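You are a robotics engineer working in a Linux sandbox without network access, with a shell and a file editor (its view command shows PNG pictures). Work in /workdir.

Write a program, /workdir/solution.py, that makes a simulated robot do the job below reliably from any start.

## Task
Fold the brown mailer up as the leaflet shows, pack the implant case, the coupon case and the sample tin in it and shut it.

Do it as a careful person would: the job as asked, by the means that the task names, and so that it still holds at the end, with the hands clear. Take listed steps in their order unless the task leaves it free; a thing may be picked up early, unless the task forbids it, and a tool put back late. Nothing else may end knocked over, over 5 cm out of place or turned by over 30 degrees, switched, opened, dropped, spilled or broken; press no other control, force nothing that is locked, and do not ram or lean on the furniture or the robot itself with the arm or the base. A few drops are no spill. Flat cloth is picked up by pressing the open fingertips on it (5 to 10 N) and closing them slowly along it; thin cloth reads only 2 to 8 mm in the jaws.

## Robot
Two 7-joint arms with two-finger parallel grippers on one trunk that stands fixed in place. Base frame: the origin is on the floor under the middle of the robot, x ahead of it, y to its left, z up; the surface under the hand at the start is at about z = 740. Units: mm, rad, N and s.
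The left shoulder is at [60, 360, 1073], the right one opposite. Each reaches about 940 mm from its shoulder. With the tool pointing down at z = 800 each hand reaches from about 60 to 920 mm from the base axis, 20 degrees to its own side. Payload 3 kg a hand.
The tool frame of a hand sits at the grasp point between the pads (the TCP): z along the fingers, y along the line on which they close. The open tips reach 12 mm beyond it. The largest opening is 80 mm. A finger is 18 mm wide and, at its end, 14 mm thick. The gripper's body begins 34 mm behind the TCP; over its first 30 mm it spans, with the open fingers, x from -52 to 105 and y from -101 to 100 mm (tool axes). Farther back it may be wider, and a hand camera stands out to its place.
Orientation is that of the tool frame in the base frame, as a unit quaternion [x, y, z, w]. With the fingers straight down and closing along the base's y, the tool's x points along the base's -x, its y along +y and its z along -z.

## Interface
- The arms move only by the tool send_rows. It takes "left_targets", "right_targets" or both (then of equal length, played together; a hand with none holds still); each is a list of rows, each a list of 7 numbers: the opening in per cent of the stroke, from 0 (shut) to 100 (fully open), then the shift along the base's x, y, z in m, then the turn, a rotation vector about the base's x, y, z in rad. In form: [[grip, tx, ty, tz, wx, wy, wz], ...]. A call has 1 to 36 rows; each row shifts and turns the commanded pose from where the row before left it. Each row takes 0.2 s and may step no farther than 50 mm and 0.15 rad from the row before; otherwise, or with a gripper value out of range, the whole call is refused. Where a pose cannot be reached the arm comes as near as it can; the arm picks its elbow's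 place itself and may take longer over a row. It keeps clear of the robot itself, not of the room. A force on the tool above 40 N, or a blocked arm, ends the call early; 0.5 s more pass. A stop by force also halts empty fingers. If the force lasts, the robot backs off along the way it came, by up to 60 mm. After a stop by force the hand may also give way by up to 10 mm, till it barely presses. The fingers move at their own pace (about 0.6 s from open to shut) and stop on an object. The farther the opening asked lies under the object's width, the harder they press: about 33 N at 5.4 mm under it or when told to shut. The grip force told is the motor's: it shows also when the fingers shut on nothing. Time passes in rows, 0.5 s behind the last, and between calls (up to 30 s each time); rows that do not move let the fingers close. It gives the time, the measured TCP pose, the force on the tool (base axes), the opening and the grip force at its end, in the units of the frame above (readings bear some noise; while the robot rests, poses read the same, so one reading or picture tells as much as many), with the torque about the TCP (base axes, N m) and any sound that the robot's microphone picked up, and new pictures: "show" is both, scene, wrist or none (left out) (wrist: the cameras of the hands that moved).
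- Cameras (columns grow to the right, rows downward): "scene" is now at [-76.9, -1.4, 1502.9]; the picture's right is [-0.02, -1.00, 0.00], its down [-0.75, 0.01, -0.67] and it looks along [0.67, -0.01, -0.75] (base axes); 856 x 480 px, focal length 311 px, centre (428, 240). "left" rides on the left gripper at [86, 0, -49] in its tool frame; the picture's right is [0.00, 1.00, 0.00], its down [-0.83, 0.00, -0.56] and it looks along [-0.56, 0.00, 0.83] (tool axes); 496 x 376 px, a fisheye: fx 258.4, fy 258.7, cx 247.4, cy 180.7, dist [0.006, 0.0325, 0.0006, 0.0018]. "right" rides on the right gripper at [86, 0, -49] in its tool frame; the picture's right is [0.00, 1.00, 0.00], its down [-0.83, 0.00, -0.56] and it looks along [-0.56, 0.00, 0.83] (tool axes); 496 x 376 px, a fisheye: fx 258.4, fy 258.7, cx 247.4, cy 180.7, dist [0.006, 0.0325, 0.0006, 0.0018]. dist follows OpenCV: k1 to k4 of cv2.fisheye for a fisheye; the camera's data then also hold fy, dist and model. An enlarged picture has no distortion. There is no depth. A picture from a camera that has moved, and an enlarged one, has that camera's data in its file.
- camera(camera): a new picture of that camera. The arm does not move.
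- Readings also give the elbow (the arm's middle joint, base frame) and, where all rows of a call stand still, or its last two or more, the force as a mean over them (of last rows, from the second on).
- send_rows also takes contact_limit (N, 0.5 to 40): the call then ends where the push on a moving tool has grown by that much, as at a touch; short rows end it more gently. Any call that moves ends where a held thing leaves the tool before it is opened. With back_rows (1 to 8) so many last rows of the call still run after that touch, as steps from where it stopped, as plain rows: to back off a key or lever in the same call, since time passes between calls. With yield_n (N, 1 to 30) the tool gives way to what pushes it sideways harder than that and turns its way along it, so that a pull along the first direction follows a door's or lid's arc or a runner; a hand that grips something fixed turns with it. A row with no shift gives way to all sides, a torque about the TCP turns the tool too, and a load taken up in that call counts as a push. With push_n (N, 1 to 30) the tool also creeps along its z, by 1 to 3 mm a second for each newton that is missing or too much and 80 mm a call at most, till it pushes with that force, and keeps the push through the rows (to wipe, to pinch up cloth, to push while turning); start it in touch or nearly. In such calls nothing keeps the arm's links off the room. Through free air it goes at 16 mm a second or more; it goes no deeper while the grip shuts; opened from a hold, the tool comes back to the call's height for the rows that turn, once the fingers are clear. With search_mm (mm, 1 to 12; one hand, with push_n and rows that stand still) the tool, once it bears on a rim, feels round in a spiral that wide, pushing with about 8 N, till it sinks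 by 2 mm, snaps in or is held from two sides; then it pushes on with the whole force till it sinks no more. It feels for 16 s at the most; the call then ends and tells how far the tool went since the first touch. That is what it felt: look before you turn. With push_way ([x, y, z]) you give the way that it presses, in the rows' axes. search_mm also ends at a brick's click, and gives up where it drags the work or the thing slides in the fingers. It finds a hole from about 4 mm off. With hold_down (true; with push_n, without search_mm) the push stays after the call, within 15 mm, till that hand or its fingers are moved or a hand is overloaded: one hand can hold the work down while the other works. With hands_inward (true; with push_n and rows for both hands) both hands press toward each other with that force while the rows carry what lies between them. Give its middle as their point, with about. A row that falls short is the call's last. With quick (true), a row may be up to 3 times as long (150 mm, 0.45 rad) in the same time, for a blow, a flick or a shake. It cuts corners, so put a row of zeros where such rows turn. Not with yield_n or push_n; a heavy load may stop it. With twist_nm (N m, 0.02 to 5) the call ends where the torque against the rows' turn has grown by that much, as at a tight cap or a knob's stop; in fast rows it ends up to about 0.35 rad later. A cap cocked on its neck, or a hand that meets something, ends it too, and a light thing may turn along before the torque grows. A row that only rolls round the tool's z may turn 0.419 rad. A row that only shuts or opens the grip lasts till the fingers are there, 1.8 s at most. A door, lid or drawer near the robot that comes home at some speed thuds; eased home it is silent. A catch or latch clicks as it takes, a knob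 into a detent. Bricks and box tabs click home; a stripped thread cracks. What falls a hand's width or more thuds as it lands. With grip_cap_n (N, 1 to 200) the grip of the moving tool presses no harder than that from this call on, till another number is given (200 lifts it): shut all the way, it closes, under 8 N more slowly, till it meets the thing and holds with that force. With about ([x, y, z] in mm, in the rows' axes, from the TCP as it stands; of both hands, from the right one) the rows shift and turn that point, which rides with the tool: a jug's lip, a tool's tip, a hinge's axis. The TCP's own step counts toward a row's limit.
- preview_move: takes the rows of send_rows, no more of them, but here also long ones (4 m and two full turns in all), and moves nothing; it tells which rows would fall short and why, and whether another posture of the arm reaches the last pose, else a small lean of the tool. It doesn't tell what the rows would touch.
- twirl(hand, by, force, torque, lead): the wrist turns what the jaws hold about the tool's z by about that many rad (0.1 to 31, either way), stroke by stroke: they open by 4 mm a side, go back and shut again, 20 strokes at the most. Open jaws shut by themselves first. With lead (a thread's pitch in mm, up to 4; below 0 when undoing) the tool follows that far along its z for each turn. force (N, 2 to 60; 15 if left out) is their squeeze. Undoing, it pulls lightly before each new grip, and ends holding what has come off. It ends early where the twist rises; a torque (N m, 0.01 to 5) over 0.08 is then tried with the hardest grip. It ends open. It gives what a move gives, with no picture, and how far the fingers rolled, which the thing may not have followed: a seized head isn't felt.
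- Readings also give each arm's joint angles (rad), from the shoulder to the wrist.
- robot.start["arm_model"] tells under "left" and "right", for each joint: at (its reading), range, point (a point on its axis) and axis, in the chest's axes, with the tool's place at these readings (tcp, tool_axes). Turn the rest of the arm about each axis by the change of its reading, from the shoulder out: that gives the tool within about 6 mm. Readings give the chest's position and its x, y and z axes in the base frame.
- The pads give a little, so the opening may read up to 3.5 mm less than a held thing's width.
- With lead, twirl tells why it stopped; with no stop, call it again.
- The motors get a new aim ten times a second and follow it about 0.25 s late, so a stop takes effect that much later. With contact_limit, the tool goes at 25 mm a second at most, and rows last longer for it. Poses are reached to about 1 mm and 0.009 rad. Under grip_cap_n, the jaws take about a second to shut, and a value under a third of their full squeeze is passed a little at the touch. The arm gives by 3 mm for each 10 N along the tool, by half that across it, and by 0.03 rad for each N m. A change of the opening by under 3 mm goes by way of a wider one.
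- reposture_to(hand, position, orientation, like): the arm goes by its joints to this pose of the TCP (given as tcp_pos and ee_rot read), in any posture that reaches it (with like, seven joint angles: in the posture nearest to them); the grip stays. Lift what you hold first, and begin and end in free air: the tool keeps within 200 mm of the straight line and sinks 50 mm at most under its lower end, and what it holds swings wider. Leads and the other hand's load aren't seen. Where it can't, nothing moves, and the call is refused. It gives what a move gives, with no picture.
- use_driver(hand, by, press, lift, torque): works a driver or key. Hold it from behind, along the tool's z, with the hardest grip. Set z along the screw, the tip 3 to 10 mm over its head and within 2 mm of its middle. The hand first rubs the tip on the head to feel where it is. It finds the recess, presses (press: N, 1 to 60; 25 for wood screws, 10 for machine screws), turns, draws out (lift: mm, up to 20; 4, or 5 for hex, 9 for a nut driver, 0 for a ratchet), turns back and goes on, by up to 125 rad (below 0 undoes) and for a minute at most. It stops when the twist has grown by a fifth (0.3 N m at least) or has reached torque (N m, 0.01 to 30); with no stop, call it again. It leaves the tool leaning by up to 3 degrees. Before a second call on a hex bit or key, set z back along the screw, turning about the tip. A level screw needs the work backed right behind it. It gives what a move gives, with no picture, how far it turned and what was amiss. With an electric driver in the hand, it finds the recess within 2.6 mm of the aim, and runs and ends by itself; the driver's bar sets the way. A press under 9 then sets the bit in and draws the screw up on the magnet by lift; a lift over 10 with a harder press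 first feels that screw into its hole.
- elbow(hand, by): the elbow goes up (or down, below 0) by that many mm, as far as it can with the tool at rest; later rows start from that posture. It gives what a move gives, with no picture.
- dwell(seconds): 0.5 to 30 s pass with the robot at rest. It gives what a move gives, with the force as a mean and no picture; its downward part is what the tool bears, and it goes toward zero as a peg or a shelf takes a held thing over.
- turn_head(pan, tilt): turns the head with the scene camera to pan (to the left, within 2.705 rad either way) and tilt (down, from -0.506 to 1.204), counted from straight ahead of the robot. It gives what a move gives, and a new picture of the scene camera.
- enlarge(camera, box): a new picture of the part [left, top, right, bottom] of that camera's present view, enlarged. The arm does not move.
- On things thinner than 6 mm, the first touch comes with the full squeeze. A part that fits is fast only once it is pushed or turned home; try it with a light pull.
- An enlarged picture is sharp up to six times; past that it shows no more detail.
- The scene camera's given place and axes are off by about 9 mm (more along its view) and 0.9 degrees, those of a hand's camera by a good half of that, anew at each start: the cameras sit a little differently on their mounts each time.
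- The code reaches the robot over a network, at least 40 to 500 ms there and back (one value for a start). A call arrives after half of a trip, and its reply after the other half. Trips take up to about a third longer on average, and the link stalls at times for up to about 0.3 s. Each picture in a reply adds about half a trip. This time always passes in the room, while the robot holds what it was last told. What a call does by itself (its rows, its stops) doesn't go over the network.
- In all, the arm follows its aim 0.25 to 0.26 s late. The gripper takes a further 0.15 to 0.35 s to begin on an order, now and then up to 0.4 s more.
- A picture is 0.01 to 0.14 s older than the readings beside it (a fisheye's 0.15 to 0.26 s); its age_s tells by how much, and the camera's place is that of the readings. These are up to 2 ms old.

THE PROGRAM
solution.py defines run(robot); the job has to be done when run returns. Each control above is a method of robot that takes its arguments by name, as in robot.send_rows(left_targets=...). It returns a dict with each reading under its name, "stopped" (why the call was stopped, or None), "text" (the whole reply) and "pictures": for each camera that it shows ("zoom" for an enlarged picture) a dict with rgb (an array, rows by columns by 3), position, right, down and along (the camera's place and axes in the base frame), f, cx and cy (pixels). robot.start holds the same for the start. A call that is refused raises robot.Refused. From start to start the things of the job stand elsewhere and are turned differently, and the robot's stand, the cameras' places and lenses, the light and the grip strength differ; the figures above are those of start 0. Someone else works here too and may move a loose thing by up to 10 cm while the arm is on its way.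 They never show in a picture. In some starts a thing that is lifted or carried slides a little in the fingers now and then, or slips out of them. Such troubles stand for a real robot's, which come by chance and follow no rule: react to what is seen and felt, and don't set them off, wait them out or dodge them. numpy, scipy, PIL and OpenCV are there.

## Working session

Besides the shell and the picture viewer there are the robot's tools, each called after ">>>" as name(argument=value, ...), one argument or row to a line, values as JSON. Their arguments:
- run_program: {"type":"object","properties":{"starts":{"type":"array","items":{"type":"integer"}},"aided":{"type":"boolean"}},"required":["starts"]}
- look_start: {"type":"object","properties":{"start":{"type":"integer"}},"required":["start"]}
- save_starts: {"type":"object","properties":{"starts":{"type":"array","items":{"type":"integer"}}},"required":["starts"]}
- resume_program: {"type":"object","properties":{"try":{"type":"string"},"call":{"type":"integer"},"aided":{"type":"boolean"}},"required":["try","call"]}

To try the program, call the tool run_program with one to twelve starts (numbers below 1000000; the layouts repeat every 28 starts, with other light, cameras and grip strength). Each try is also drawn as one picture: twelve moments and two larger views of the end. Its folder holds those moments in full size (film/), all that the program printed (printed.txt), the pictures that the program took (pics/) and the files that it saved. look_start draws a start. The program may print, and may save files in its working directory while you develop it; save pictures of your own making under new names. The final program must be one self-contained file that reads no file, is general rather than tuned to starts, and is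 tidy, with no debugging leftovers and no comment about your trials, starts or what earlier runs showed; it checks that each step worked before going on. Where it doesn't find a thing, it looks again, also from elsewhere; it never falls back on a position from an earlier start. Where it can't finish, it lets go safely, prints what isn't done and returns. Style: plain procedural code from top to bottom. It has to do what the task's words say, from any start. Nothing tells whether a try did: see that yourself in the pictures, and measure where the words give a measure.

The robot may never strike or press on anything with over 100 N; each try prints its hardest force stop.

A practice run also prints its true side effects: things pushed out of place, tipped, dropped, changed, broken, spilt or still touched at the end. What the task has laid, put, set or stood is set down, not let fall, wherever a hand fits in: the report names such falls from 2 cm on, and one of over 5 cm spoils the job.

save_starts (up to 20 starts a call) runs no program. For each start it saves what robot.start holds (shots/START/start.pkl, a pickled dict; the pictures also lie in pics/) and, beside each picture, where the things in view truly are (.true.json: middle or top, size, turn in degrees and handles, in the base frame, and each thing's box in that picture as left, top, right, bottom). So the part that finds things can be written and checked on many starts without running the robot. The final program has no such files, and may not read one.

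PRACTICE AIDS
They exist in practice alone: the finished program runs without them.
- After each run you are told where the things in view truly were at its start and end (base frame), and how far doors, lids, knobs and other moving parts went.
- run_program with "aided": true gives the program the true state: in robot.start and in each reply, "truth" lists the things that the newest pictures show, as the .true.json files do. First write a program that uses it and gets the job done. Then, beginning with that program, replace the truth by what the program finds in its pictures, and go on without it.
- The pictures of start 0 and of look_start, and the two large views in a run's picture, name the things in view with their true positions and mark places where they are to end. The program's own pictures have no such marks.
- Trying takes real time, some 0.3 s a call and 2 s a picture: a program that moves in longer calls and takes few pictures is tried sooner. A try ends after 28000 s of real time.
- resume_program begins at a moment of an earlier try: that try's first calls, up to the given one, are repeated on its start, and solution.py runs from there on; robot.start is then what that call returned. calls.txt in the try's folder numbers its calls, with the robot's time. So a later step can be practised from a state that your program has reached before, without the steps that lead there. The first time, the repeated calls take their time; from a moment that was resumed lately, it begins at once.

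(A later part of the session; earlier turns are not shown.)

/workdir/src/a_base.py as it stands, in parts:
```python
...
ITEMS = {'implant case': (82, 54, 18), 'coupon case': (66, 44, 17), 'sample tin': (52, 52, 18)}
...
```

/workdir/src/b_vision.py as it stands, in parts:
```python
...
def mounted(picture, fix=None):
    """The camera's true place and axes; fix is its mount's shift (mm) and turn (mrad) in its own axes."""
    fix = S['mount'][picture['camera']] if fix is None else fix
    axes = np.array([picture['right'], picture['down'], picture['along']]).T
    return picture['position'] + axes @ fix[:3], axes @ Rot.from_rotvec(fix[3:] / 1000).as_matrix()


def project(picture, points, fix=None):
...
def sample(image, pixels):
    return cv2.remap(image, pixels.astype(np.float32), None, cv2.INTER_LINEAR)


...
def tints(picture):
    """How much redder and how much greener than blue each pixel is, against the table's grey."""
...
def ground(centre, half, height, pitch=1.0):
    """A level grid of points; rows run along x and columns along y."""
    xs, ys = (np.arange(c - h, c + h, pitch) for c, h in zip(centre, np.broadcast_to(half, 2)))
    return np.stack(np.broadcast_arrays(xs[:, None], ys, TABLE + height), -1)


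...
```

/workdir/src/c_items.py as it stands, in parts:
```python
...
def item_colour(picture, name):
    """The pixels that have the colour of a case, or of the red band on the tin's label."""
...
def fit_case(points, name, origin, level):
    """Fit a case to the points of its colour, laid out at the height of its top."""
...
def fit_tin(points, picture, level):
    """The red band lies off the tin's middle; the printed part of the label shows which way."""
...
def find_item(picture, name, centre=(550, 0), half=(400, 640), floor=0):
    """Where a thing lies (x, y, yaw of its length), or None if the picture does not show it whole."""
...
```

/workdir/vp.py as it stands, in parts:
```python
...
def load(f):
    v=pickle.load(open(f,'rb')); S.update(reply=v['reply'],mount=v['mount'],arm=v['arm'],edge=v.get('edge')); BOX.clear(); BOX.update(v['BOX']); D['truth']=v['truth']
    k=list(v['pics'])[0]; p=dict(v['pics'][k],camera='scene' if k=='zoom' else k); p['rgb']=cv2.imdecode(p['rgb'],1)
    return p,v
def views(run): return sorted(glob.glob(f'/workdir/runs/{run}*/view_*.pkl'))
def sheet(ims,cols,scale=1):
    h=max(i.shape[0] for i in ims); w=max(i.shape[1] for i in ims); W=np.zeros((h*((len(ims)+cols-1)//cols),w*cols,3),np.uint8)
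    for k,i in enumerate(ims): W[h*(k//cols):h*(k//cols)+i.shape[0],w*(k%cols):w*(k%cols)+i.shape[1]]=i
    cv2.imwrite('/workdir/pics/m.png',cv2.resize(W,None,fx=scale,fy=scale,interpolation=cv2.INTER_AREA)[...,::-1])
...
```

```bash
cd /workdir; for r in $(ls -d runs/07[6-9]* runs/08[0-6]*); do echo "## $r $(sed -n '/^def run/,$p' $r/solution.py | sed -n 3p | cut -c1-100)"; done; grep -l "carry('left',(490,0)); side_holder('right',195" runs/*/solution.py; cut -c1-190 runs/081_start13/printed.txt
```

```text
## runs/076_start13     ear_flat('right'); R = tool2(-90); move('right', (tip((100, 30, 140), R), R))
## runs/077_start13     carry('left',(490,20)); side_holder('right',180,20,5); see('', 260, (0, 40, 40), True)
## runs/078_start13     carry('left',(490,0)); side_holder('right',195,20,6); see('', 260, (0, 40, 40), True)
## runs/079_start13     pinch_ear('right', 56)
## runs/080_start13     pinch_ear('right', 56, 68)
## runs/081_start13     pinch_ear('right', 56, 68)
## runs/082_start13     for h in ('left',):
## runs/083_start13     for h in ('right','left'):
## runs/084_start13     reach('left', *corner(37, 110), 100); move('left', corner(37), step=20); grip('left', 0, 5); rep
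## runs/085_start13     reach('left', *corner(37, 110), 100); move('left', corner(37), step=20); grip('left', 0, 5); rep
## runs/086_start13     reach('left', *corner(37, 110), 100); move('left', corner(37), step=20); grip('left', 0, 5); rep
runs/078_start13/solution.py
#5 ear pinched | l [-54.2 -50.6  40.3] F[1.7 1.2 0.3] w2.8/42 | r [91.7 45.8 52.5] F[-2.4 -1.8  0.8] w2.7/42
     #6 ang: eRB=89 eLF=93 F=88 oR=36 tR=1 eRF=103 oL=34 B=56 iR=1 tL=1 box [ 1. -0.  3.] yaw -89 tilt 2
#7 90 | l [-54.3 -50.5  39.9] F[ 1.2  1.1 -0.1] w2.6/42 | r [91.1 36.1 50.5] F[-0.9 -1.3  0.3] w2.7/42
     #8 ang: eRB=89 eLF=93 F=88 oR=36 eRF=103 tR=1 oL=34 B=67 iR=1 eLB=72 box [1. 1. 3.] yaw -89 tilt 2
    held #12 ang: eRB=89 oR=36 tR=1 eRF=103 B=66 iR=1 iL=1 Lid=-50 F=86 tL=1 box [-0.9  3.   2. ] yaw -90 tilt 0
#14 up | l [-127.6  -28.8  125.3] F[ 0.4 -0.5  0.7] w45.3/0 | r [90.7 35.6 50.3] F[-0.  -0.1  7.4] w2.7/42
     #15 ang: eRB=89 iL=6 oR=36 tR=1 tL=7 eRF=103 B=66 iR=1 eLF=93 oL=86 box [ 1. -0.  2.] yaw -90 tilt 0
#16 B up | l [-127.8  -28.7  125.3] F[-1.4  0.   0.1] w45.3/0 | r [91.3 18.8 40.1] F[0.1 1.6 4.4] w2.5/42
    held #18 ang: eRB=90 oR=36 eRF=103 iL=5 tR=1 tL=6 iR=1 B=89 eLF=93 oL=87 box [ 1. -0.  2.] yaw -89 tilt 0
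#19 90 | l [-75.7 -28.2  73.8] F[-1.1 -0.6  1. ] w45.3/0 | r [91.3 19.1 39.9] F[ 1.  -1.4 11.8] w2.4/42
     #20 ang: eRB=90 tL=81 iL=10 oR=36 eLF=93 eRF=103 oL=90 tR=1 eLB=90 iR=1 box [ 2. -0.  2.] yaw -89 tilt 0
#21 70 | l [-82.  -28.3  32.6] F[1.2 0.1 0.8] w29.8/1 | r [91.2 19.2 39.8] F[-0.7 -2.3 12.5] w2.4/42
     #22 ang: eLF=90 eRB=89 iL=58 oL=89 tL=98 oR=36 eRF=103 eLB=89 tR=1 F=86 box [1. 1. 1.] yaw -90 tilt 0
#24 squeezed | l [-91.2 -31.   38.6] F[ 3.   1.5 -2. ] w9.3/13 | r [90.8 17.1 40. ] F[-3.9 -1.1  3.5] w2.4/42
      {'oL': 90.0, 'tL': 70.0, 'iL': 110.1, 'F': 86.1, 'B': None}
#26 z34 | l [-90.6 -31.7  33.9] F[ 3.6  0.7 -1.1] w9.3/12 | r [91.  17.  39.9] F[-2.9 -1.6  2.5] w2.4/42
      {'oL': 89.9, 'tL': 71.2, 'iL': 108.8, 'F': 86.1, 'B': None}
#28 z30 | l [-90.1 -31.3  33.4] F[ 0.4 -2.1  8.8] w9.3/13 | r [91.4 17.2 39.9] F[-3.4 -0.8  2.2] w2.4/42
      {'oL': 89.9, 'tL': 72.9, 'iL': 107.2, 'F': 86.1, 'B': None}
#30 z26 | l [-90.4 -31.2  32.2] F[ 0.4 -5.4 15.2] w9.4/13 | r [91.5 17.3 40.1] F[-3.1 -0.2  1.5] w2.4/42
    > heard: click
      {'oL': 89.7, 'tL': 80.5, 'iL': 99.8, 'F': 86.1, 'B': None}
    open #37 ang: eRB=83 oR=35 eRF=103 tR=1 tL=80 iR=1 B=89 eLF=89 oL=90 F=86 box [1. 2. 1.] yaw -91 tilt 0
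    free #40 ang: tL=80 iR=1 eLF=89 oL=90 iL=99 eLB=89 tR=1 oR=35 F=86 box [1. 2. 1.] yaw -91 tilt 0
#47 top holder | l [-84.9   0.8  75.1] F[-0.4 -2.3  9.8] w48.3/0 | r [217.8   2.2 151.4] F[-0.7 -0.4 -0.1] w23.5/0
    held #48 ang: tL=80 iL=99 oL=90 eLF=89 eLB=90 iR=1 B=89 F=86 Lid=-50 tR=1 box [0. 0. 1.] yaw -91 tilt 0
#50 up | l [-85.   1.  75.] F[-0.8 -2.4  9.6] w48.5/0 | r [127.3   0.5 122.9] F[0.2 0.4 0.7] w45.6/0
     #51 ang: tL=81 iR=6 iL=99 oL=90 eLF=90 eLB=89 tR=7 oR=87 eRB=89 box [-0.  1.  1.] yaw -91 tilt 0
#52 90 | l [-85.1   1.2  75. ] F[-1.3 -1.6  9.8] w48.5/1 | r [74.2  0.7 74.6] F[0.5 1.9 0.9] w45.6/0
     #53 ang: tL=81 tR=77 iR=12 iL=99 oL=90 oR=90 eLF=89 eLB=89 eRF=103 eRB=90 box [-0.  1.  1.] yaw -91 tilt 0
#54 70 | l [-85.2   1.2  75. ] F[-0.4 -0.8  9.9] w48.6/0 | r [79.1  0.7 31.4] F[-2.   0.1  1.3] w29.7/1
     #55 ang: iR=54 oR=90 tL=81 tR=98 eRB=90 eRF=91 iL=99 oL=90 eLF=90 eLB=90 B=86 box [-1.  1.  1.] yaw -91 tilt 0
#57 squeezed | l [-84.9   1.1  75. ] F[ 0.6 -0.4  1.6] w48.6/0 | r [91.9  0.3 40.1] F[-0.9  0.6 -2. ] w9.2/22
      {'oR': 90.1, 'tR': 66.3, 'iR': 113.6, 'F': None, 'B': None}
#59 z34 | l [-85.   1.  75.] F[ 0.3 -0.1  1.7] w48.6/0 | r [91.2  0.3 34.5] F[ 0.9  1.6 -0.7] w9.2/22
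      {'oR': 90.0, 'tR': 68.3, 'iR': 111.7, 'F': None, 'B': None}
#61 z30 | l [-84.9   1.1  75. ] F[-0.4  0.3  1.7] w48.6/0 | r [90.7  0.5 32.9] F[1.4 1.3 7.8] w9.2/22
      {'oR': 90.0, 'tR': 70.2, 'iR': 109.9, 'F': None, 'B': None}
#63 z26 | l [-84.9   0.8  75.1] F[0.6 0.  2. ] w48.6/0 | r [90.5  0.6 32.8] F[ 4.5 -4.4 17.8] w9.2/22
      {'oR': 90.3, 'tR': 70.4, 'iR': 109.7, 'F': None, 'B': None}
#65 z22 | l [-84.9   0.7  75.1] F[-0.1  1.9  3. ] w48.6/0 | r [90.3  0.9 31.6] F[ 2.9 -6.9 23.6] w9.2/22
    > heard: click
      {'oR': 90.3, 'tR': 80.5, 'iR': 99.8, 'F': None, 'B': None}
#71 eased | l [-85.1   0.8  75. ] F[-0.6 -0.4  1.2] w48.6/0
    free #75 ang: tR=81 oR=90 iR=99 eRB=89 eRF=89 tL=82 oL=90 iL=98 eLB=89 box [1. 1. 1.] yaw -91 tilt 0
```

```bash
cd /workdir; cut -c1-170 runs/078_start13/printed.txt; cut -c1-170 runs/083_start13/printed.txt | head -40;  cut -c1-170 runs/084_start13/printed.txt; cut -c1-170 runs/085_start13/printed.txt | tail -22; sed -n '/^def run/,$p' runs/084_start13/solution.py
```

```text
#7 pinch | l [-35.1 -51.5  45.6] F[-0.2  0.3  0. ] w2.7/42 | r [154.6   0.5   5.2] F[ 0.7 -0.6 25.2] w59.9/0
#8 eased | r [155.4  -0.3   5.8] F[-0.6  0.1  1.2] w59.9/0
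    carried #16 ang: F=86 eLF=-11 B=58 eRF=-11 eLB=-1 Lid=-50 eRB=-1 box [0. 1. 2.] yaw -90 tilt 0
#22 holder | l [-34.3 -52.7 139.4] F[-0.2  0.1  0.8] w48.5/0 | r [194.9  -0.    3.9] F[ 1.1 -3.8 19.9] w59.9/0
[0.9, 0.5, -0.4, 2.4, 1.0, 0.4, -2.0]
     #23 ang: eRF=-11 eRB=-1 F=86 eLF=-11 B=58 eLB=-1 box [0. 1. 2.] yaw -90 tilt 0
#29 over | l [-21.6  39.5  39. ] F[-0.6 -0.6  0.1] w80.1/0
     #30 ang: B=55 eLB=140 F=86 eRF=-11 Lid=-50 eRB=-1 eLF=-11 box [0. 0. 1.] yaw -90 tilt 0
#34 over | l [-31.3 -35.2  37.6] F[-1.4 -0.2  0.3] w80.1/0
     #35 ang: F=75 eLF=130 eRF=-11 eLB=71 eRB=-1 B=55 Lid=-50 box [0. 0. 2.] yaw -90 tilt 0
#41 flat | l [-61.9 -50.   37.3] F[-0.9  0.  -0.1] w7.4/42
    free #44 ang: eRF=-10 eLF=94 eRB=-1 F=86 eLB=71 B=55 box [0. 1. 2.] yaw -90 tilt 0
#51 holder | l [-195.3    1.6    3.6] F[-0.8 -2.9 19.6] w60.0/0 | r [194.4   0.3   3.7] F[ 0.9 -2.5 21.9] w60.0/1
[0.9, 0.5, -0.4, 2.4, 1.0, 0.4, -2.0]
#52 eased | r [194.8  -0.7   4.2] F[-0.5 -0.1  0.3] w59.9/0
     #55 ang: eLF=94 eLB=71 eRF=-10 eRB=-1 box [0. 1. 2.] yaw -90 tilt 0
#61 over | r [21.8 40.8 37.8] F[ 0.1 -0.6  0.3] w79.7/0
     #62 ang: B=55 eRB=141 F=86 Lid=-50 eLB=71 eLF=94 eRF=-10 box [0. 0. 1.] yaw -90 tilt 0
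#66 over | r [ 33.  -35.5  38.5] F[1.8 1.1 0.9] w79.8/1
     #67 ang: F=74 eRF=126 eRB=73 B=55 eLB=71 eLF=94 Lid=-50 box [0. 0. 2.] yaw -90 tilt 0
#73 flat | r [ 62.3 -49.4  37.8] F[ 0.1 -0.7 -0.1] w7.7/27
#74 eased | l [-195.     0.7    4.1] F[ 0.1 -0.4  0.3] w60.4/0
     #77 ang: eRF=172 F=90 eRB=73 B=55 eLB=71 oL=-1 eLF=94 box [-1. -1.  2.] yaw -89 tilt 0
#79 rolled | l [-208.1   -0.8  147.1] F[ 0.7 -0.7  0.3] w80.2/0 | r [ 70.7 -48.8  43.7] F[-0.2 -0.1  0.1] w7.6/26
     #80 ang: eRF=172 F=90 oR=9 eRB=73 B=55 eLF=94 eLB=71 box [ 3.  -0.1 19. ] yaw -89 tilt 10
#83 40 | l [-161.3    1.1   84. ] F[-0.9 -0.9 -0.3] w80.2/0 | r [ 62.9 -48.6  38.4] F[ 0.8 -0.6  1.1] w7.5/26
     #84 ang: eRF=172 iL=7 tL=8 F=90 oL=32 oR=1 eLB=71 eLF=94 eRB=73 B=55 box [0. 0. 2.] yaw -88 tilt 0
#85 85 | l [-89.8   0.7 122.6] F[0.3 0.3 0.2] w29.7/1 | r [ 63.7 -48.9  37.9] F[0.6 0.2 0. ] w7.5/26
     #86 ang: eRF=172 iL=6 tL=7 F=90 oR=1 oL=79 eLF=94 eLB=83 eRB=73 B=55 box [ 1. -1.  2.] yaw -88 tilt 0
    free #89 ang: eRF=172 F=90 iL=1 tL=1 eRB=73 B=55 oL=36 eLB=71 eLF=94 box [-0. -1.  2.] yaw -88 tilt 0
    free #92 ang: iL=1 tL=1 eRF=104 F=86 eRB=73 oL=34 eLB=71 eLF=94 B=56 box [-7.9  3.1  1. ] yaw -89 tilt 0
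#95 front pinched | l [-62.9 -52.   37.5] F[1.5 0.1 0.4] w2.5/42 | r [221.   -1.3 147.8] F[ 0.6 -0.1 -0.1] w70.5/0
     #96 ang: eLF=94 F=90 oL=34 tL=1 eLB=71 B=55 iL=1 eRF=104 eRB=73 box [-7.  -0.9  2. ] yaw -89 tilt 0
#98 rolled | l [-63.6 -49.8  45.4] F[0.3 0.4 0. ] w2.5/42 | r [209.4   0.3 145.4] F[ 0.8  0.9 -0.4] w80.0/0
     #99 ang: eLF=93 F=89 oL=34 tL=1 eLB=71 B=56 iL=1 eRF=104 box [-2.  2. 19.] yaw -89 tilt 10
#102 40 | l [-54.7 -50.2  40.8] F[-0.  -0.3 -0.2] w2.5/42 | r [160.1  -1.   83. ] F[ 0.2 -0.5  0.2] w80.0/0
     #103 ang: iR=7 eLF=93 tR=8 F=88 oR=32 oL=34 eRF=104 eRB=73 tL=1 eLB=71 B=56 iL=1 box [1. 1. 4.] yaw -89 tilt 2
#104 85 | l [-54.6 -50.1  40.9] F[0.3 0.1 1. ] w2.5/42 | r [ 92.    0.1 122.8] F[ 0.6 -0.2  0.1] w29.4/1
     #105 ang: iR=6 eLF=93 F=88 tR=6 oL=34 oR=80 eRF=104 eRB=83 tL=1 eLB=71 B=56 box [1. 2. 3.] yaw -89 tilt 2
    free #108 ang: eLF=93 F=88 iR=1 oL=34 tR=1 tL=1 eLB=71 oR=36 B=56 iL=1 eRF=104 box [1. 2. 3.] yaw -89 tilt 2
     #109 ang: eLF=93 F=88 iR=1 oL=34 tR=1 tL=1 eLB=71 oR=36 B=56 iL=1 eRF=104 eRB=73 box [1. 2. 3.] yaw -89 tilt 2
#9 pressed | l [-209.7    1.6  198. ] F[-0.1  0.4  0.9] w48.6/0 | r [81.1 -0.4 71.5] F[ 2.3 -4.1 21.6] w48.3/1
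      {'oR': 90.4, 'tR': 94.2, 'iR': 85.2, 'F': 85.9, 'B': 86.9}
#11 eased | r [82.  -0.1 72.1] F[1.  0.4 0.7] w48.1/0
#22 pressed | l [-79.   -0.4  71.7] F[-1.4 -5.  20.7] w48.5/0 | r [408.  -60.4 248.6] F[ 0.  -0.3 -0.6] w48.1/0
      {'oL': 90.4, 'tL': 94.3, 'iL': 85.1, 'F': 85.9, 'B': 86.9}
#24 eased | l [-79.7  -0.3  72.2] F[ 0.3 -0.5  1.8] w48.2/0
     #29 ang: tL=94 tR=94 eLF=89 oL=90 iL=85 eRF=90 oR=90 eLB=89 iR=85 box [-0.  1.  1.] yaw -91 tilt 0
#37 weight 0.20 | l [-393.3   18.3   23.6] F[-0.7  0.7 -0.9] w53.2/42
#40 low | l [-24.5   4.7  27.6] F[-0.7  1.1 -1.3] w53.2/41
     #41 ang: B=87 iL=85 F=86 oL=90 eLB=89 tL=94 eLF=89 iR=85 Lid=-50 eRB=89 oR=90 box [-0.  1.  1.] yaw -91 tilt 0
    in #44 ang: tL=94 Lid=-50 B=87 iL=85 F=86 oL=90 eLB=89 eLF=89 tR=94 T=1 box [-0.  1.  1.] yaw -91 tilt 0
[('implant case', array([-25.1,   4.6,  12. ]), 179.0, 0), ('coupon case', array([282.5, -25.1,   8. ]), -83.0, 0), ('sample tin', array([335.6, 140.9,   9. ]), -96.0, 0)
     #47 ang: tL=94 tR=94 eLF=89 oL=90 iL=85 eRF=90 oR=90 eLB=89 iR=85 box [0. 0. 1.] yaw -91 tilt 0
#55 weight 0.90 | r [282.8 -23.9  21.6] F[ 0.5  0.5 -0.8] w43.5/40
#58 low | r [28.3  4.4 28.2] F[-0.4 -0.2 -0.3] w43.5/40
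     #59 ang: B=87 iR=85 F=86 oR=90 eRB=89 tR=94 eRF=90 Lid=-50 iL=85 eLB=89 oL=90 box [0. 0. 1.] yaw -91 tilt 0
    in #62 ang: tR=94 Lid=-50 B=87 iR=85 F=86 oR=90 eRB=89 eRF=90 tL=94 T=1 box [0. 0. 1.] yaw -91 tilt 0
[('implant case', array([-25.1,   4.6,  12. ]), 179.0, 0), ('coupon case', array([28.9,  4.5, 11. ]), -1.0, 0), ('sample tin', array([335.6, 140.9,   9. ]), -96.0, 0)]
     #63 ang: tR=94 Lid=-50 B=87 iR=85 F=86 oR=90 eRB=89 eRF=90 tL=94 T=1 box [0. 0. 1.] yaw -91 tilt 0
#72 weight 1.10 | r [335.5 140.5  21.4] F[-0.1  0.3 -0.6] w50.5/42
#75 low | r [-17.2   3.7  31.4] F[ 0.1  0.  -0.7] w50.5/42
     #76 ang: B=87 F=86 iL=85 oL=90 tL=94 eLB=89 eLF=89 iR=85 Lid=-50 tR=94 eRB=89 box [0. 0. 1.] yaw -91 tilt 0
    in #79 ang: Lid=-50 tL=94 B=87 F=86 iL=85 tR=94 oL=90 eLB=89 eLF=89 T=1 box [0. 0. 1.] yaw -91 tilt 0
[('implant case', array([-25.1,   4.6,  12. ]), 179.0, 0), ('coupon case', array([28.9,  4.5, 11. ]), -1.0, 0), ('sample tin', array([-18.1,   3.7,  30. ]), -96.0, 0)]
     #82 ang: tL=94 tR=94 eLF=89 oL=90 iL=85 eRF=90 oR=90 eLB=89 iR=85 box [0. 0. 1.] yaw -91 tilt 0
#87 pinched | l [-74.  115.3 118. ] F[-0.7 -0.4  0.3] w2.7/42 | r [408.  -60.7 248.3] F[-0.3  1.4 -0.2] w60.4/0
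#88 up | l [-77.2  55.2 147.5] F[-0.   1.  -0.9] w2.8/41 | r [408.  -60.7 248.2] F[-0.5 -0.5  0. ] w60.4/0
     #89 ang: Lid=3 T=1 tL=94 eLB=89 iL=85 oL=90 B=87 eLF=89 F=86 box [-2. -0.  2.] yaw -91 tilt 0
cam [0.  0.3 0.9]
[-0.7, 0.7, 0.7, 2.1, 1.1, 0.9, 0.7]
#94 90 | l [-77.9  55.2 147.6] F[-2.  -0.1  0.2] w2.8/42 | r [ 86.9  57.  131.1] F[ 1.8  0.1 -0.5] w56.5/0
     #95 ang: wR=82 wL=3 Lid=2 tR=94 T=1 tL=94 eRB=89 oR=90 iR=85 eLB=89 iL=85 box [-4.9 -4.1  2. ] yaw -93 tilt 0
#96 135 | l [-77.1  55.1 147.6] F[-2.5  0.9  0.6] w2.8/42 | r [ 57.8  56.5 130.1] F[ 0.6 -0.6 -0.6] w56.4/0
     #97 ang: wR=138 wL=1 Lid=2 tR=94 T=1 tL=94 eRB=89 iR=85 oR=90 B=87 eLB=89 box [-3.  -2.1  2. ] yaw -92 tilt 0
#98 flat | l [-76.6  55.5 147.7] F[ 0.4  1.6 -1.2] w2.8/42 | r [ 57.7  51.9 129.6] F[-0.6 -1.6  0. ] w5.3/41
     #99 ang: wR=172 wL=1 Lid=2 tR=94 T=1 tL=94 eRB=89 iR=85 oR=90 B=87 eLB=89 box [-2. -1.  2.] yaw -92 tilt 0
cam [-0.  -0.3  0.9]
[-0.7, 0.7, 0.7, 2.1, 1.0, 1.0, 0.7]
#107 90 | l [-88.1  58.8 129.5] F[-1.7  1.6 -0.4] w56.3/0 | r [ 58.3  52.2 129.4] F[ 1.5 -0.8 -0.5] w5.0/42
     #108 ang: wR=172 wL=91 Lid=2 tL=94 tR=94 T=1 eLB=89 eRB=89 iR=85 oL=90 iL=85 box [-2. -0.  2.] yaw -93 tilt 0
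#6 pinched | l [-73.8 115.1 118.2] F[-0.5  1.1  0.2] w2.6/42 | r [408.3 -59.8 248.5] F[-0.3 -0.1  0.6] w60.5/0
#7 up | l [-77.3  55.3 147. ] F[-0.4  0.2 -1.3] w2.8/42 | r [408.2 -59.7 248.5] F[-0.4  0.3  0.9] w60.5/0
     #8 ang: Lid=3 T=1 tL=94 eLB=89 iL=85 oL=90 B=87 eLF=89 F=86 box [-2.  1.  2.] yaw -90 tilt 0
#13 flat | l [-74.1  55.7 147.2] F[-0.5  1.9 -1.4] w2.8/42 | r [ 58.2  52.7 130.6] F[ 0.8 -2.1 -0.1] w5.0/42
     #14 ang: wR=172 Lid=2 tR=94 T=1 tL=94 eRB=89 iR=85 oR=90 B=87 eLB=89 box [0. 0. 2.] yaw -91 tilt 0
#22 flat | l [-59.1  52.2 130.4] F[-1.   3.3 -0.5] w12.6/2 | r [ 58.2  52.5 130.6] F[ 1.4 -2.4  0.4] w4.8/42
     #23 ang: wR=172 wL=160 Lid=2 tL=94 tR=94 T=1 eLB=89 eRB=89 iL=85 oL=90 iR=85 box [-1.  0.  2.] yaw -91 tilt 0
    free #25 ang: wR=172 Lid=2 tR=94 T=1 wL=86 eRB=89 iR=85 oR=90 tL=94 B=87 eRF=90 box [-2.  3.  2.] yaw -92 tilt 0
#30 tuck | l [ -5.1  38.  150.3] F[-1.5  1.9  3.7] w41.9/3 | r [ 58.5  53.6 130.3] F[ 0.5 -0.7 -0.4] w4.7/42
     #31 ang: T=118 wR=172 Lid=3 tR=94 wL=86 eRB=89 iR=85 oR=90 B=87 tL=94 eRF=90 box [-1.  3.  2.] yaw -92 tilt 0
    free #33 ang: T=118 Lid=4 wR=127 wL=86 tR=94 B=87 tL=94 eRB=89 oR=90 iR=85 eLB=89 box [-1.  3.  1.] yaw -92 tilt 0
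#35 unbent | l [ -5.1  37.2 149.4] F[-0.7 -1.9  3.9] w41.3/2 | r [135.6  36.6 127. ] F[ 0.8 -0.  -0.6] w80.0/0
     #36 ang: T=118 Lid=4 wR=127 tR=94 wL=86 eRB=89 oR=90 iR=85 eRF=90 B=87 tL=94 box [-1.  3.  1.] yaw -92 tilt 0
    free #39 ang: T=118 Lid=4 tR=94 wR=127 wL=86 eRF=90 oR=90 iR=85 eRB=89 B=87 tL=94 box [-1.  3.  1.] yaw -92 tilt 0
#41 110 | l [ -6.1  12.6 135.4] F[ 0.6 -1.2  3. ] w43.1/2
     #42 ang: T=114 Lid=25 wL=86 wR=103 tL=94 B=87 tR=94 F=86 iL=85 oL=90 eLB=89 box [-1.  4.  1.] yaw -92 tilt 0
#43 134 | l [ -5.2  -7.4 108.3] F[-0.  -0.6  1.1] w49.0/1
     #44 ang: T=109 Lid=49 wL=88 wR=103 F=86 tL=94 tR=94 B=87 iL=85 eLF=89 oL=90 box [-1.  5.  1.] yaw -91 tilt 0
#45 150 | l [ -6.3 -15.9  94. ] F[ 0.4 -2.1  3.2] w48.9/2
     #46 ang: T=109 Lid=61 F=86 wL=89 wR=103 tL=94 B=89 tR=94 iL=86 eLF=89 oL=90 box [-1.  5.  1.] yaw -91 tilt 0
#47 159 | l [ -5.4 -24.7  90.6] F[ 0.1 -0.7  1.1] w39.7/3
     #48 ang: T=105 Lid=66 F=86 wL=89 wR=103 tL=93 tR=93 B=91 eLF=89 iL=86 oL=90 box [-1.  3.  1.] yaw -91 tilt 0
#49 177 | l [ -4.5 -59.3  77.3] F[0.2 0.1 4. ] w79.6/0
     #50 ang: Lid=83 T=94 F=84 wR=103 wL=89 tL=93 B=91 eLF=89 tR=93 iL=86 eRF=90 box [ -1. -24.   1.] yaw -90 tilt 0
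#51 pressed | l [ -4.8 -59.1  70.3] F[-1.4 -2.7  4.8] w79.4/0
     #52 ang: Lid=91 T=88 F=84 tL=93 wL=89 wR=103 eLF=89 B=91 tR=93 iL=86 eRF=90 box [ -1. -24.   1.] yaw -90 tilt 0
    free #54 ang: Lid=90 tR=93 tL=93 T=89 F=84 oR=90 eRF=90 iR=86 wR=103 wL=89 eRB=90 box [ -1. -24.   1.] yaw -90 tilt 0
    end #60 ang: tL=93 eLF=89 oL=90 tR=93 wL=89 iL=86 eLB=90 oR=90 eRF=90 iR=86 eRB=90 box [ -1. -24.   1.] yaw -90 tilt 0
[]
     #27 ang: wL=164 T=3 tL=94 wR=90 eLB=89 iL=85 oL=90 B=88 eLF=89 tR=94 box [-0. -2.  1.] yaw -90 tilt 0
    free #29 ang: T=3 wR=90 wL=92 tL=94 eLB=89 oL=90 iL=85 tR=94 eLF=89 eRB=89 box [-0. -3.  2.] yaw -90 tilt 0
#30 rolled | l [-173.2   50.   130.7] F[0.4 0.3 0.2] w49.9/0 | r [ 54.3  16.1 170.3] F[-0.5 -0.1 -0.1] w2.7/42
[-0.7, 0.7, 1.0, 2.4, 1.7, 1.0, -1.4]
     #31 ang: T=22 wR=90 Lid=9 wL=92 tL=94 tR=94 oL=90 eLB=89 iL=85 eLF=89 eRB=89 iR=86 box [  2. 184.  47.] yaw -90 tilt 63
#37 caged | l [ -4.2  34.6 169.2] F[-1.5 -3.3 16. ] w47.7/0 | r [ 54.9  16.2 167.5] F[ 0.   2.7 -9.1] w2.8/42
     #38 ang: T=13 Lid=16 wR=90 wL=92 tR=94 tL=94 B=85 eRB=89 iR=86 oR=90 eLB=89 eRF=89 box [  8. 188.  51.] yaw -90 tilt 63
     #40 ang: Lid=5 T=7 wL=92 wR=89 B=85 tL=94 eLB=89 iL=86 oL=90 tR=94 eRB=89 eLF=89 box [  6. 178.  53.] yaw -84 tilt 87
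#41 122 | l [ -5.5  36.4 148.8] F[ 0.6 -0.4  0.6] w40.5/0 | r [143.3   3.9 174.1] F[-0.3 -0.6  0.1] w13.5/0
     #42 ang: Lid=5 T=7 wL=92 wR=89 B=85 tL=94 eLB=89 iL=86 oL=90 tR=94 eRB=89 eLF=89 box [  6. 178.  53.] yaw -84 tilt 87
#43 110 | l [ -5.2  11.8 134.5] F[-0.7 -0.6 -0.4] w43.4/0
     #44 ang: T=7 Lid=5 wL=92 wR=89 B=85 tL=94 eLB=89 iL=86 oL=90 tR=94 eRB=89 eLF=89 box [  6. 178.  53.] yaw -84 tilt 87
#45 134 | l [ -5.9  -8.4 107.2] F[ 0.4 -0.   0.3] w49.3/0
     #46 ang: T=8 Lid=12 wL=92 wR=89 tL=94 B=85 eLB=89 tR=94 iL=86 oL=90 eRB=89 eLF=89 box [  6. 178.  53.] yaw -84 tilt 87
#47 150 | l [ -6.1 -16.   93.7] F[-0.8 -0.3  0.7] w45.4/0
     #48 ang: T=8 Lid=18 wL=92 wR=89 tL=94 B=85 eLB=89 tR=94 iL=86 oL=90 eRB=89 eLF=89 box [  6. 178.  53.] yaw -84 tilt 87
#49 177 | l [ -5.6 -32.7  77.7] F[-0.2  0.5  1.2] w48.5/0
     #50 ang: T=9 Lid=27 wL=92 wR=89 tL=94 tR=94 B=85 eRB=89 eLB=89 iL=86 oL=90 eLF=89 box [  6. 173.  59.] yaw -84 tilt 92
#51 pressed | l [ -5.5 -33.2  73.1] F[-0.5  0.1  1.2] w48.4/0
     #52 ang: T=9 Lid=28 wL=92 wR=89 tL=94 tR=94 B=85 eRB=89 eLB=89 iL=86 oL=90 eLF=89 box [  7. 171.  60.] yaw -84 tilt 93
    free #54 ang: T=9 wR=89 Lid=11 wL=92 tR=94 eRB=89 B=85 oR=90 iR=86 tL=94 eLB=89 eRF=89 box [  6. 178.  53.] yaw -84 tilt 87
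    end #60 ang: wR=89 wL=92 eLB=89 tL=94 tR=94 T=9 eRB=89 oL=90 iL=86 oR=90 iR=86 Lid=11 box [  6. 178.  53.] yaw -84 tilt 87
def run(robot):
    resume(robot); S['grip']={'left':77.5,'right':75}
    reach('left', *corner(37, 110), 100); move('left', corner(37), step=20); grip('left', 0, 5); repb('pinched')
    play({'left': [corner(e) for e in np.linspace(40, 90, 14)]}); repb('up'); see('', 240, (0, 40, 110), True)
    wing_flat('right', 90)
    grip('left', 60, 3); move('left', corner(90, 90), step=20)
    wing_flat('left', 90, 12); wing_free('left', 90)
    tuck_fold('left'); wing_free('right', 90); unbend('right', 90); move('right', (aim('right')[0] + Bv(80, 0, 30), None))
    lid_shut('left'); home('left'); home('right'); dwell(10); see('end', 200, (0, 0, 40), False)
    print([(t['name'], t['now']) for t in S['T'] if t['name'].endswith('lid')])
```

```bash
cd /workdir; grep -l "seesaw(" runs/*/solution.py | head -3; for r in 036 037 038 039 040; do echo "## $r"; sed -n '/^def run/,$p' runs/${r}_start*/solution.py | cut -c1-200; done; cut -c1-170 runs/039_start*/printed.txt | tail -30; cut -c1-170 runs/040_start*/printed.txt | tail -30
```

```text
runs/040_start13/solution.py
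runs/041_start13/solution.py
runs/042_start13/solution.py
## 036
def run(robot):
    resume(robot); S['grip']={'left':0,'right':100}
    chain_lift('left',90,51.5,230.5,5)
## 037
def run(robot):
    begin(robot); set_box(robot.start); S['T']=robot.start['truth']
    shift_item('left','implant case',(430,480)); shift_item('right','sample tin',(520,-400)); shift_item('right','coupon case',(400,-400))
    cage(A(300+90,60,ZT)); 
    home('left',140); see('after')
    holder('right',(170,0),tool(0,35,0),30,100)
    pry('left',90,51.5,230.5,-20)
    swing('left',20)
## 038
def run(robot):
    begin(robot); set_box(robot.start); S['T']=robot.start['truth']
    shift_item('left','implant case',(430,480)); shift_item('right','sample tin',(520,-400)); shift_item('right','coupon case',(400,-400))
    cage(A(300+90,60,ZT)); 
    home('left',140); see('after')
    holder('right',(170,0),tool(0,35,0),30,100)
    pry('left',90,51.5,230.5,-20)
    swing('left',20)
## 039
def run(robot):
    begin(robot); set_box(robot.start); S['T']=robot.start['truth']
    cage(A(345+90,70,ZT))
    home('left',140); see('after')
    holder('right',(170,0),tool(0,35,0),30,100)
    pry('left',90,51.5,230.5,-20)
    swing('left',20)
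## 040
def run(robot):
    begin(robot); set_box(robot.start); S['T']=robot.start['truth']
    cage(A(345+72,50,ZT))
    home('left',140); home('right',140); see('after')
    seesaw(345)
#8 level t=12.3 | l [-155.3  -75.     1.3] F[-0.7 -0.2  0.1] w0.2 | r [154.6  75.    1.8] F[-0.3 -0.3  0.6] w0.0
#9 level t=13.9 | l [-148.1  -68.6    1.4] F[-0.4  0.2 -0.9] w0.2 | r [148.1  68.6   1.6] F[0.8 0.9 0.5] w0.0
#10 moved t=16.9 | l [-148.4  -68.1    1.7] F[-1.1 -0.7 -0.1] w0.2 | r [148.8  68.8   2.2] F[ 0.5 -0.3  0.3] w0.0
#11 moved t=19.1 | l [-148.4  -69.2    1.9] F[-0.3 -1.   0.3] w0.2 | r [148.9  68.1   1.8] F[1.6 1.1 0.5] w0.0
    after #15 ang:  box [0. 6. 2.] yaw -92 tilt 0
#26 low t=45.1 | l [ 20.2 295.6   0.9] F[ 0.3  0.4 -0.2] w0.2 | r [171.5  -0.8   7.9] F[ 0.4 -1.3 29.9] w79.7
#27 load t=46.7 | l [ 18.7 292.    2.1] F[-1.4  4.1  0.5] w0.2 | r [171.5  -0.8   7.9] F[ 1.  -2.2 29.6] w79.7
#28 lift t=48.7 | l [ 19.  287.1  39.5] F[-1.3  2.8 -0.5] w0.2 | r [171.4  -1.    7.9] F[ 0.8 -0.8 29.9] w79.7
#29 pried t=51.5 | l [ 19.9 315.4  80.9] F[0.2 0.2 0.7] w0.2 | r [171.7  -1.2   7.8] F[ 0.9 -0.6 30.2] w79.7
     #30 ang: tR=-1 iR=1 box [ 0.1 -2.   2. ] yaw -91 tilt 0
    down #35 ang: tR=-1 iR=1 box [-0.  1.  2.] yaw -91 tilt 0
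#40 load t=67.2 | l [ 19.5 231.9  11.8] F[-0.8  1.8  0.8] w80.1 | r [171.6  -2.1   7.9] F[ 0.3 -0.1 30.7] w79.7
edge [ 19.7 274.4  24. ]
#41 30 t=69.6 | l [ 20.5 203.   92.3] F[0.3 0.7 0.1] w79.6 | r [171.6  -2.1   7.9] F[ 0.9 -0.6 28.6] w79.7
     #42 ang: tR=-1 iR=1 box [-0.  1.  2.] yaw -91 tilt 0
#43 90 t=73.2 | l [ 20.5  12.1 193.9] F[-0.2 -0.3  0.7] w79.6 | r [171.6  -2.1   7.8] F[ 0.  -0.6 30.5] w79.7
     #44 ang: tR=-1 iR=1 box [-0.  1.  2.] yaw -91 tilt 0
#45 pinch t=76.1 | l [ 19.5  49.1 191.4] F[-0.8  0.1 -0.3] w0.0 | r [171.6  -2.1   7.9] F[-0.2 -0.2 30.9] w79.7
     #46 ang: tR=-1 iR=1 box [-0.  1.  2.] yaw -91 tilt 0
#7 level t=11.3 | l [-155.4  -74.5    1.8] F[ 0.2  0.2 -0.3] w0.2 | r [154.6  74.8   1.8] F[-0.2 -0.3 -0.5] w0.0
#10 level t=14.6 | l [-148.7  -67.9    0.4] F[ 0.9 -0.3  0.8] w0.2 | r [148.   68.8   2.5] F[0.6 1.1 0. ] w0.0
#11 moved t=17.6 | l [-148.1  -69.1    1.7] F[-2.1 -1.4 -1. ] w0.2 | r [149.6  68.5   0.8] F[1.8 1.2 0.4] w0.0
#12 moved t=20.4 | l [-148.5  -68.4    2.7] F[-2.8 -1.7 -0.9] w0.2 | r [148.4  69.2   1.2] F[ 3.1  2.  -1.2] w0.0
    after #18 ang: eLF=1 eRB=1 box [0. 8. 2.] yaw -92 tilt 0
edge v -79.95126616152766
#24 pressed t=43.5 | l [-25.4 251.6  19.7] F[ 0.6  0.1 -0.4] w80.0 | r [-25.7 -58.1  12.7] F[-1.7 -0.6  3.9] w79.6
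     #25 ang: F=-4 eLF=1 B=-1 box [ 0. -1. 11.] yaw -92 tilt 5
#26 in t=45.9 | l [-25.3 234.1  20.9] F[ 0.  -1.  -0.5] w80.0 | r [-25.4 -58.2  12.3] F[-1.5  0.4  3.2] w79.6
     #27 ang: F=-5 eLF=1 B=-2 box [ 0. -1. 12.] yaw -91 tilt 6
#28 rocked t=47.8 | l [-25.5 234.   20.8] F[ 0.  -0.4 -0.3] w80.0 | r [-24.3 -56.9   4.7] F[ 1.2 -0.2  1.3] w79.8
     #29 ang: T=1 Lid=4 eLF=1 B=5 box [ 2.  -0.9  2. ] yaw -91 tilt 0
#30 held t=49.6 | l [-25.3 233.8  21. ] F[-0.3  0.7  0.5] w80.1 | r [-24.6 -56.2   3.1] F[ 6.5 -3.6 20.8] w79.2
     #31 ang: T=1 Lid=4 eLF=1 B=5 box [ 1. -1.  1.] yaw -91 tilt 0
edge [-21.2 278.5  31.6]
#32 30 t=52.2 | l [-25.4 201.9 101.2] F[-1.   0.7 -0.7] w80.1 | r [-26.8 -54.7   3.1] F[ 4.9 -4.1 21. ] w79.3
     #33 ang: T=4 Lid=12 eLF=1 B=20 box [0. 0. 1.] yaw -91 tilt 0
#34 65 t=54.6 | l [-26.6 107.1 186.6] F[ 0.6  0.8 -0.4] w79.9 | r [-26.9 -54.6   3.1] F[ 6.3 -2.9 20.4] w79.3
     #35 ang: T=4 eLF=1 Lid=11 B=57 box [0. 0. 1.] yaw -91 tilt 0
    free #37 ang: eLF=1 B=20 T=1 box [0. 0. 1.] yaw -91 tilt 0
```

```bash
cd /workdir; cat > /tmp/t.py <<'EOF'
exec(open('vp.py').read())
ims=[]
for f in views('087'):
    p,v=load(f)
    if int(f[-7:-4])<15 or not v['truth']: continue
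    out=[]
    for t in v['truth']:
        if t['name'] in ITEMS:
            name=t['name']; level=ITEMS[name][2]
            grid = ground((550,0),(400,640), level)
            mask = np.uint8(sample(np.float32(item_colour(p, name)), project(p, grid)) > 0.5)
            count, labels, stats, cen = cv2.connectedComponentsWithStats(cv2.dilate(mask, np.ones((5, 5), np.uint8)))
            near=[(int(stats[l,4]), np.round((fit_tin(grid[(labels == l) & (mask > 0)][:, :2],p,level) if 'tin' in name else fit_case(grid[(labels == l) & (mask > 0)][:, :2],name,mounted(p)[0],level))[0],1)) for l in range(1,count) if stats[l,4]>60 and np.hypot(cen[l][1]+150-t['centre'][0],cen[l][0]-640-t['centre'][1])<50]
            r=find_item(p,name)
            out.append((name[:4], None if r is None else (r-(*t['centre'][:2],t['yaw']%180)).round(0).tolist(), near))
    print(f[14:], p['camera'], round(p['f']), out)
EOF
python3 - < /tmp/t.py 2>&1 | sed 's/np.float64//g'
```

```text
087_start0/view_015.pkl scene 725 [('impl', [3.0, 2.0, -1.0], [(4347, (2.5))]), ('coup', None, [(2902, (3.1))]), ('samp', None, [(103, (9.0)), (74, (9.6)), (83, (9.1))])]
087_start0/view_016.pkl scene 1660 [('impl', [2.0, 1.0, -1.0], [(4543, (1.7))]), ('coup', None, []), ('samp', None, [])]
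087_start0/view_018.pkl left 258 [('impl', [-0.0, 0.0, -1.0], [(4075, (1.1))]), ('coup', None, []), ('samp', None, [])]
087_start0/view_021.pkl scene 1655 [('impl', None, []), ('coup', [-1.0, -1.0, 0.0], [(3165, (1.8))]), ('samp', [-0.0, -1.0, 0.0], [(406, (0.5))])]
087_start0/view_023.pkl right 258 [('impl', None, []), ('coup', [-4.0, 1.0, -1.0], [(2699, (1.8))]), ('samp', None, [(105, (8.7)), (91, (9.4))])]
087_start0/view_026.pkl scene 1660 [('impl', None, []), ('coup', [-1.0, -1.0, 0.0], [(3155, (2.0))]), ('samp', [0.0, -0.0, 0.0], [(402, (0.3))])]
087_start0/view_028.pkl right 258 [('impl', None, []), ('coup', [-5.0, -0.0, -2.0], [(2803, (2.0))]), ('samp', None, [(211, (4.3)), (94, (9.4))])]
087_start8/view_015.pkl scene 731 [('impl', [0.0, 1.0, 1.0], [(4343, (2.3))]), ('coup', [0.0, -0.0, -1.0], [(2999, (3.0))]), ('samp', None, [(87, (9.4)), (81, (9.1))])]
087_start8/view_016.pkl scene 1660 [('impl', [0.0, 1.0, 1.0], [(4475, (1.6))]), ('coup', None, []), ('samp', None, [])]
087_start8/view_018.pkl left 258 [('impl', [-1.0, 1.0, 1.0], [(3995, (1.5))]), ('coup', None, []), ('samp', None, [])]
087_start8/view_021.pkl scene 1648 [('impl', None, []), ('coup', [-0.0, -1.0, -1.0], [(3268, (1.9))]), ('samp', None, [(230, (5.0)), (133, (8.5))])]
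087_start8/view_023.pkl right 258 [('impl', None, []), ('coup', [15.0, 7.0, 0.0], [(2566, (1.3))]), ('samp', None, [(99, (8.4)), (76, (8.8))])]
087_start8/view_026.pkl scene 1665 [('impl', None, []), ('coup', None, []), ('samp', [-1.0, -1.0, 0.0], [(399, (0.2))])]
087_start8/view_028.pkl right 258 [('impl', None, []), ('coup', None, []), ('samp', [-2.0, 3.0, -0.0], [(420, (0.3))])]
087_start9/view_015.pkl scene 730 [('impl', [1.0, 2.0, 0.0], [(4540, (2.3))]), ('coup', None, [(2825, (3.4))]), ('samp', None, [(61, (9.8)), (83, (9.4))])]
087_start9/view_016.pkl scene 1661 [('impl', [1.0, 2.0, 0.0], [(4776, (1.7))]), ('coup', None, []), ('samp', None, [])]
087_start9/view_018.pkl left 258 [('impl', [-2.0, 1.0, 0.0], [(3842, (1.5))]), ('coup', None, []), ('samp', None, [])]
087_start9/view_021.pkl scene 1661 [('impl', None, []), ('coup', [-0.0, -2.0, 0.0], [(3130, (1.8))]), ('samp', None, [(127, (8.5)), (224, (4.9))])]
087_start9/view_023.pkl right 258 [('impl', None, []), ('coup', [-2.0, -0.0, 0.0], [(2830, (1.3))]), ('samp', None, [(85, (9.4)), (102, (9.0))])]
087_start9/view_026.pkl scene 1654 [('impl', None, []), ('coup', [-0.0, -1.0, 0.0], [(3119, (1.8))]), ('samp', [1.0, -1.0, 0.0], [(381, (0.2))])]
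087_start9/view_028.pkl right 258 [('impl', None, []), ('coup', None, [(1887, (8.5))]), ('samp', [-1.0, 1.0, -1.0], [(453, (0.3))])]
```

```bash
cd /workdir; cat > /tmp/t.py <<'EOF'
exec(open('vp.py').read())
ims=[]
for f in ['087_start0/view_015','087_start0/view_023','087_start0/view_028','087_start8/view_015','087_start8/view_023','087_start8/view_021','087_start9/view_015','087_start9/view_028','087_start9/view_023']:
    p,v=load('runs/'+f+'.pkl')
    for t in v['truth']:
        if t['name'] in ('coupon case','sample tin'):
            g=ground(t['centre'][:2],50,18,0.5); px=project(p,g)
            im=sample(p['rgb'],px); red,green=tints(p); r=sample(red,px); gr=sample(green,px)
            k=(r if 'tin' in t['name'] else (gr-r)/2)
            ims+= [im, np.dstack([np.clip(k*400,0,255)]*3).astype(np.uint8)]
sheet(ims,8,0.8)
EOF
python3 - < /tmp/t.py 2>&1
```

```text
(no output)
```

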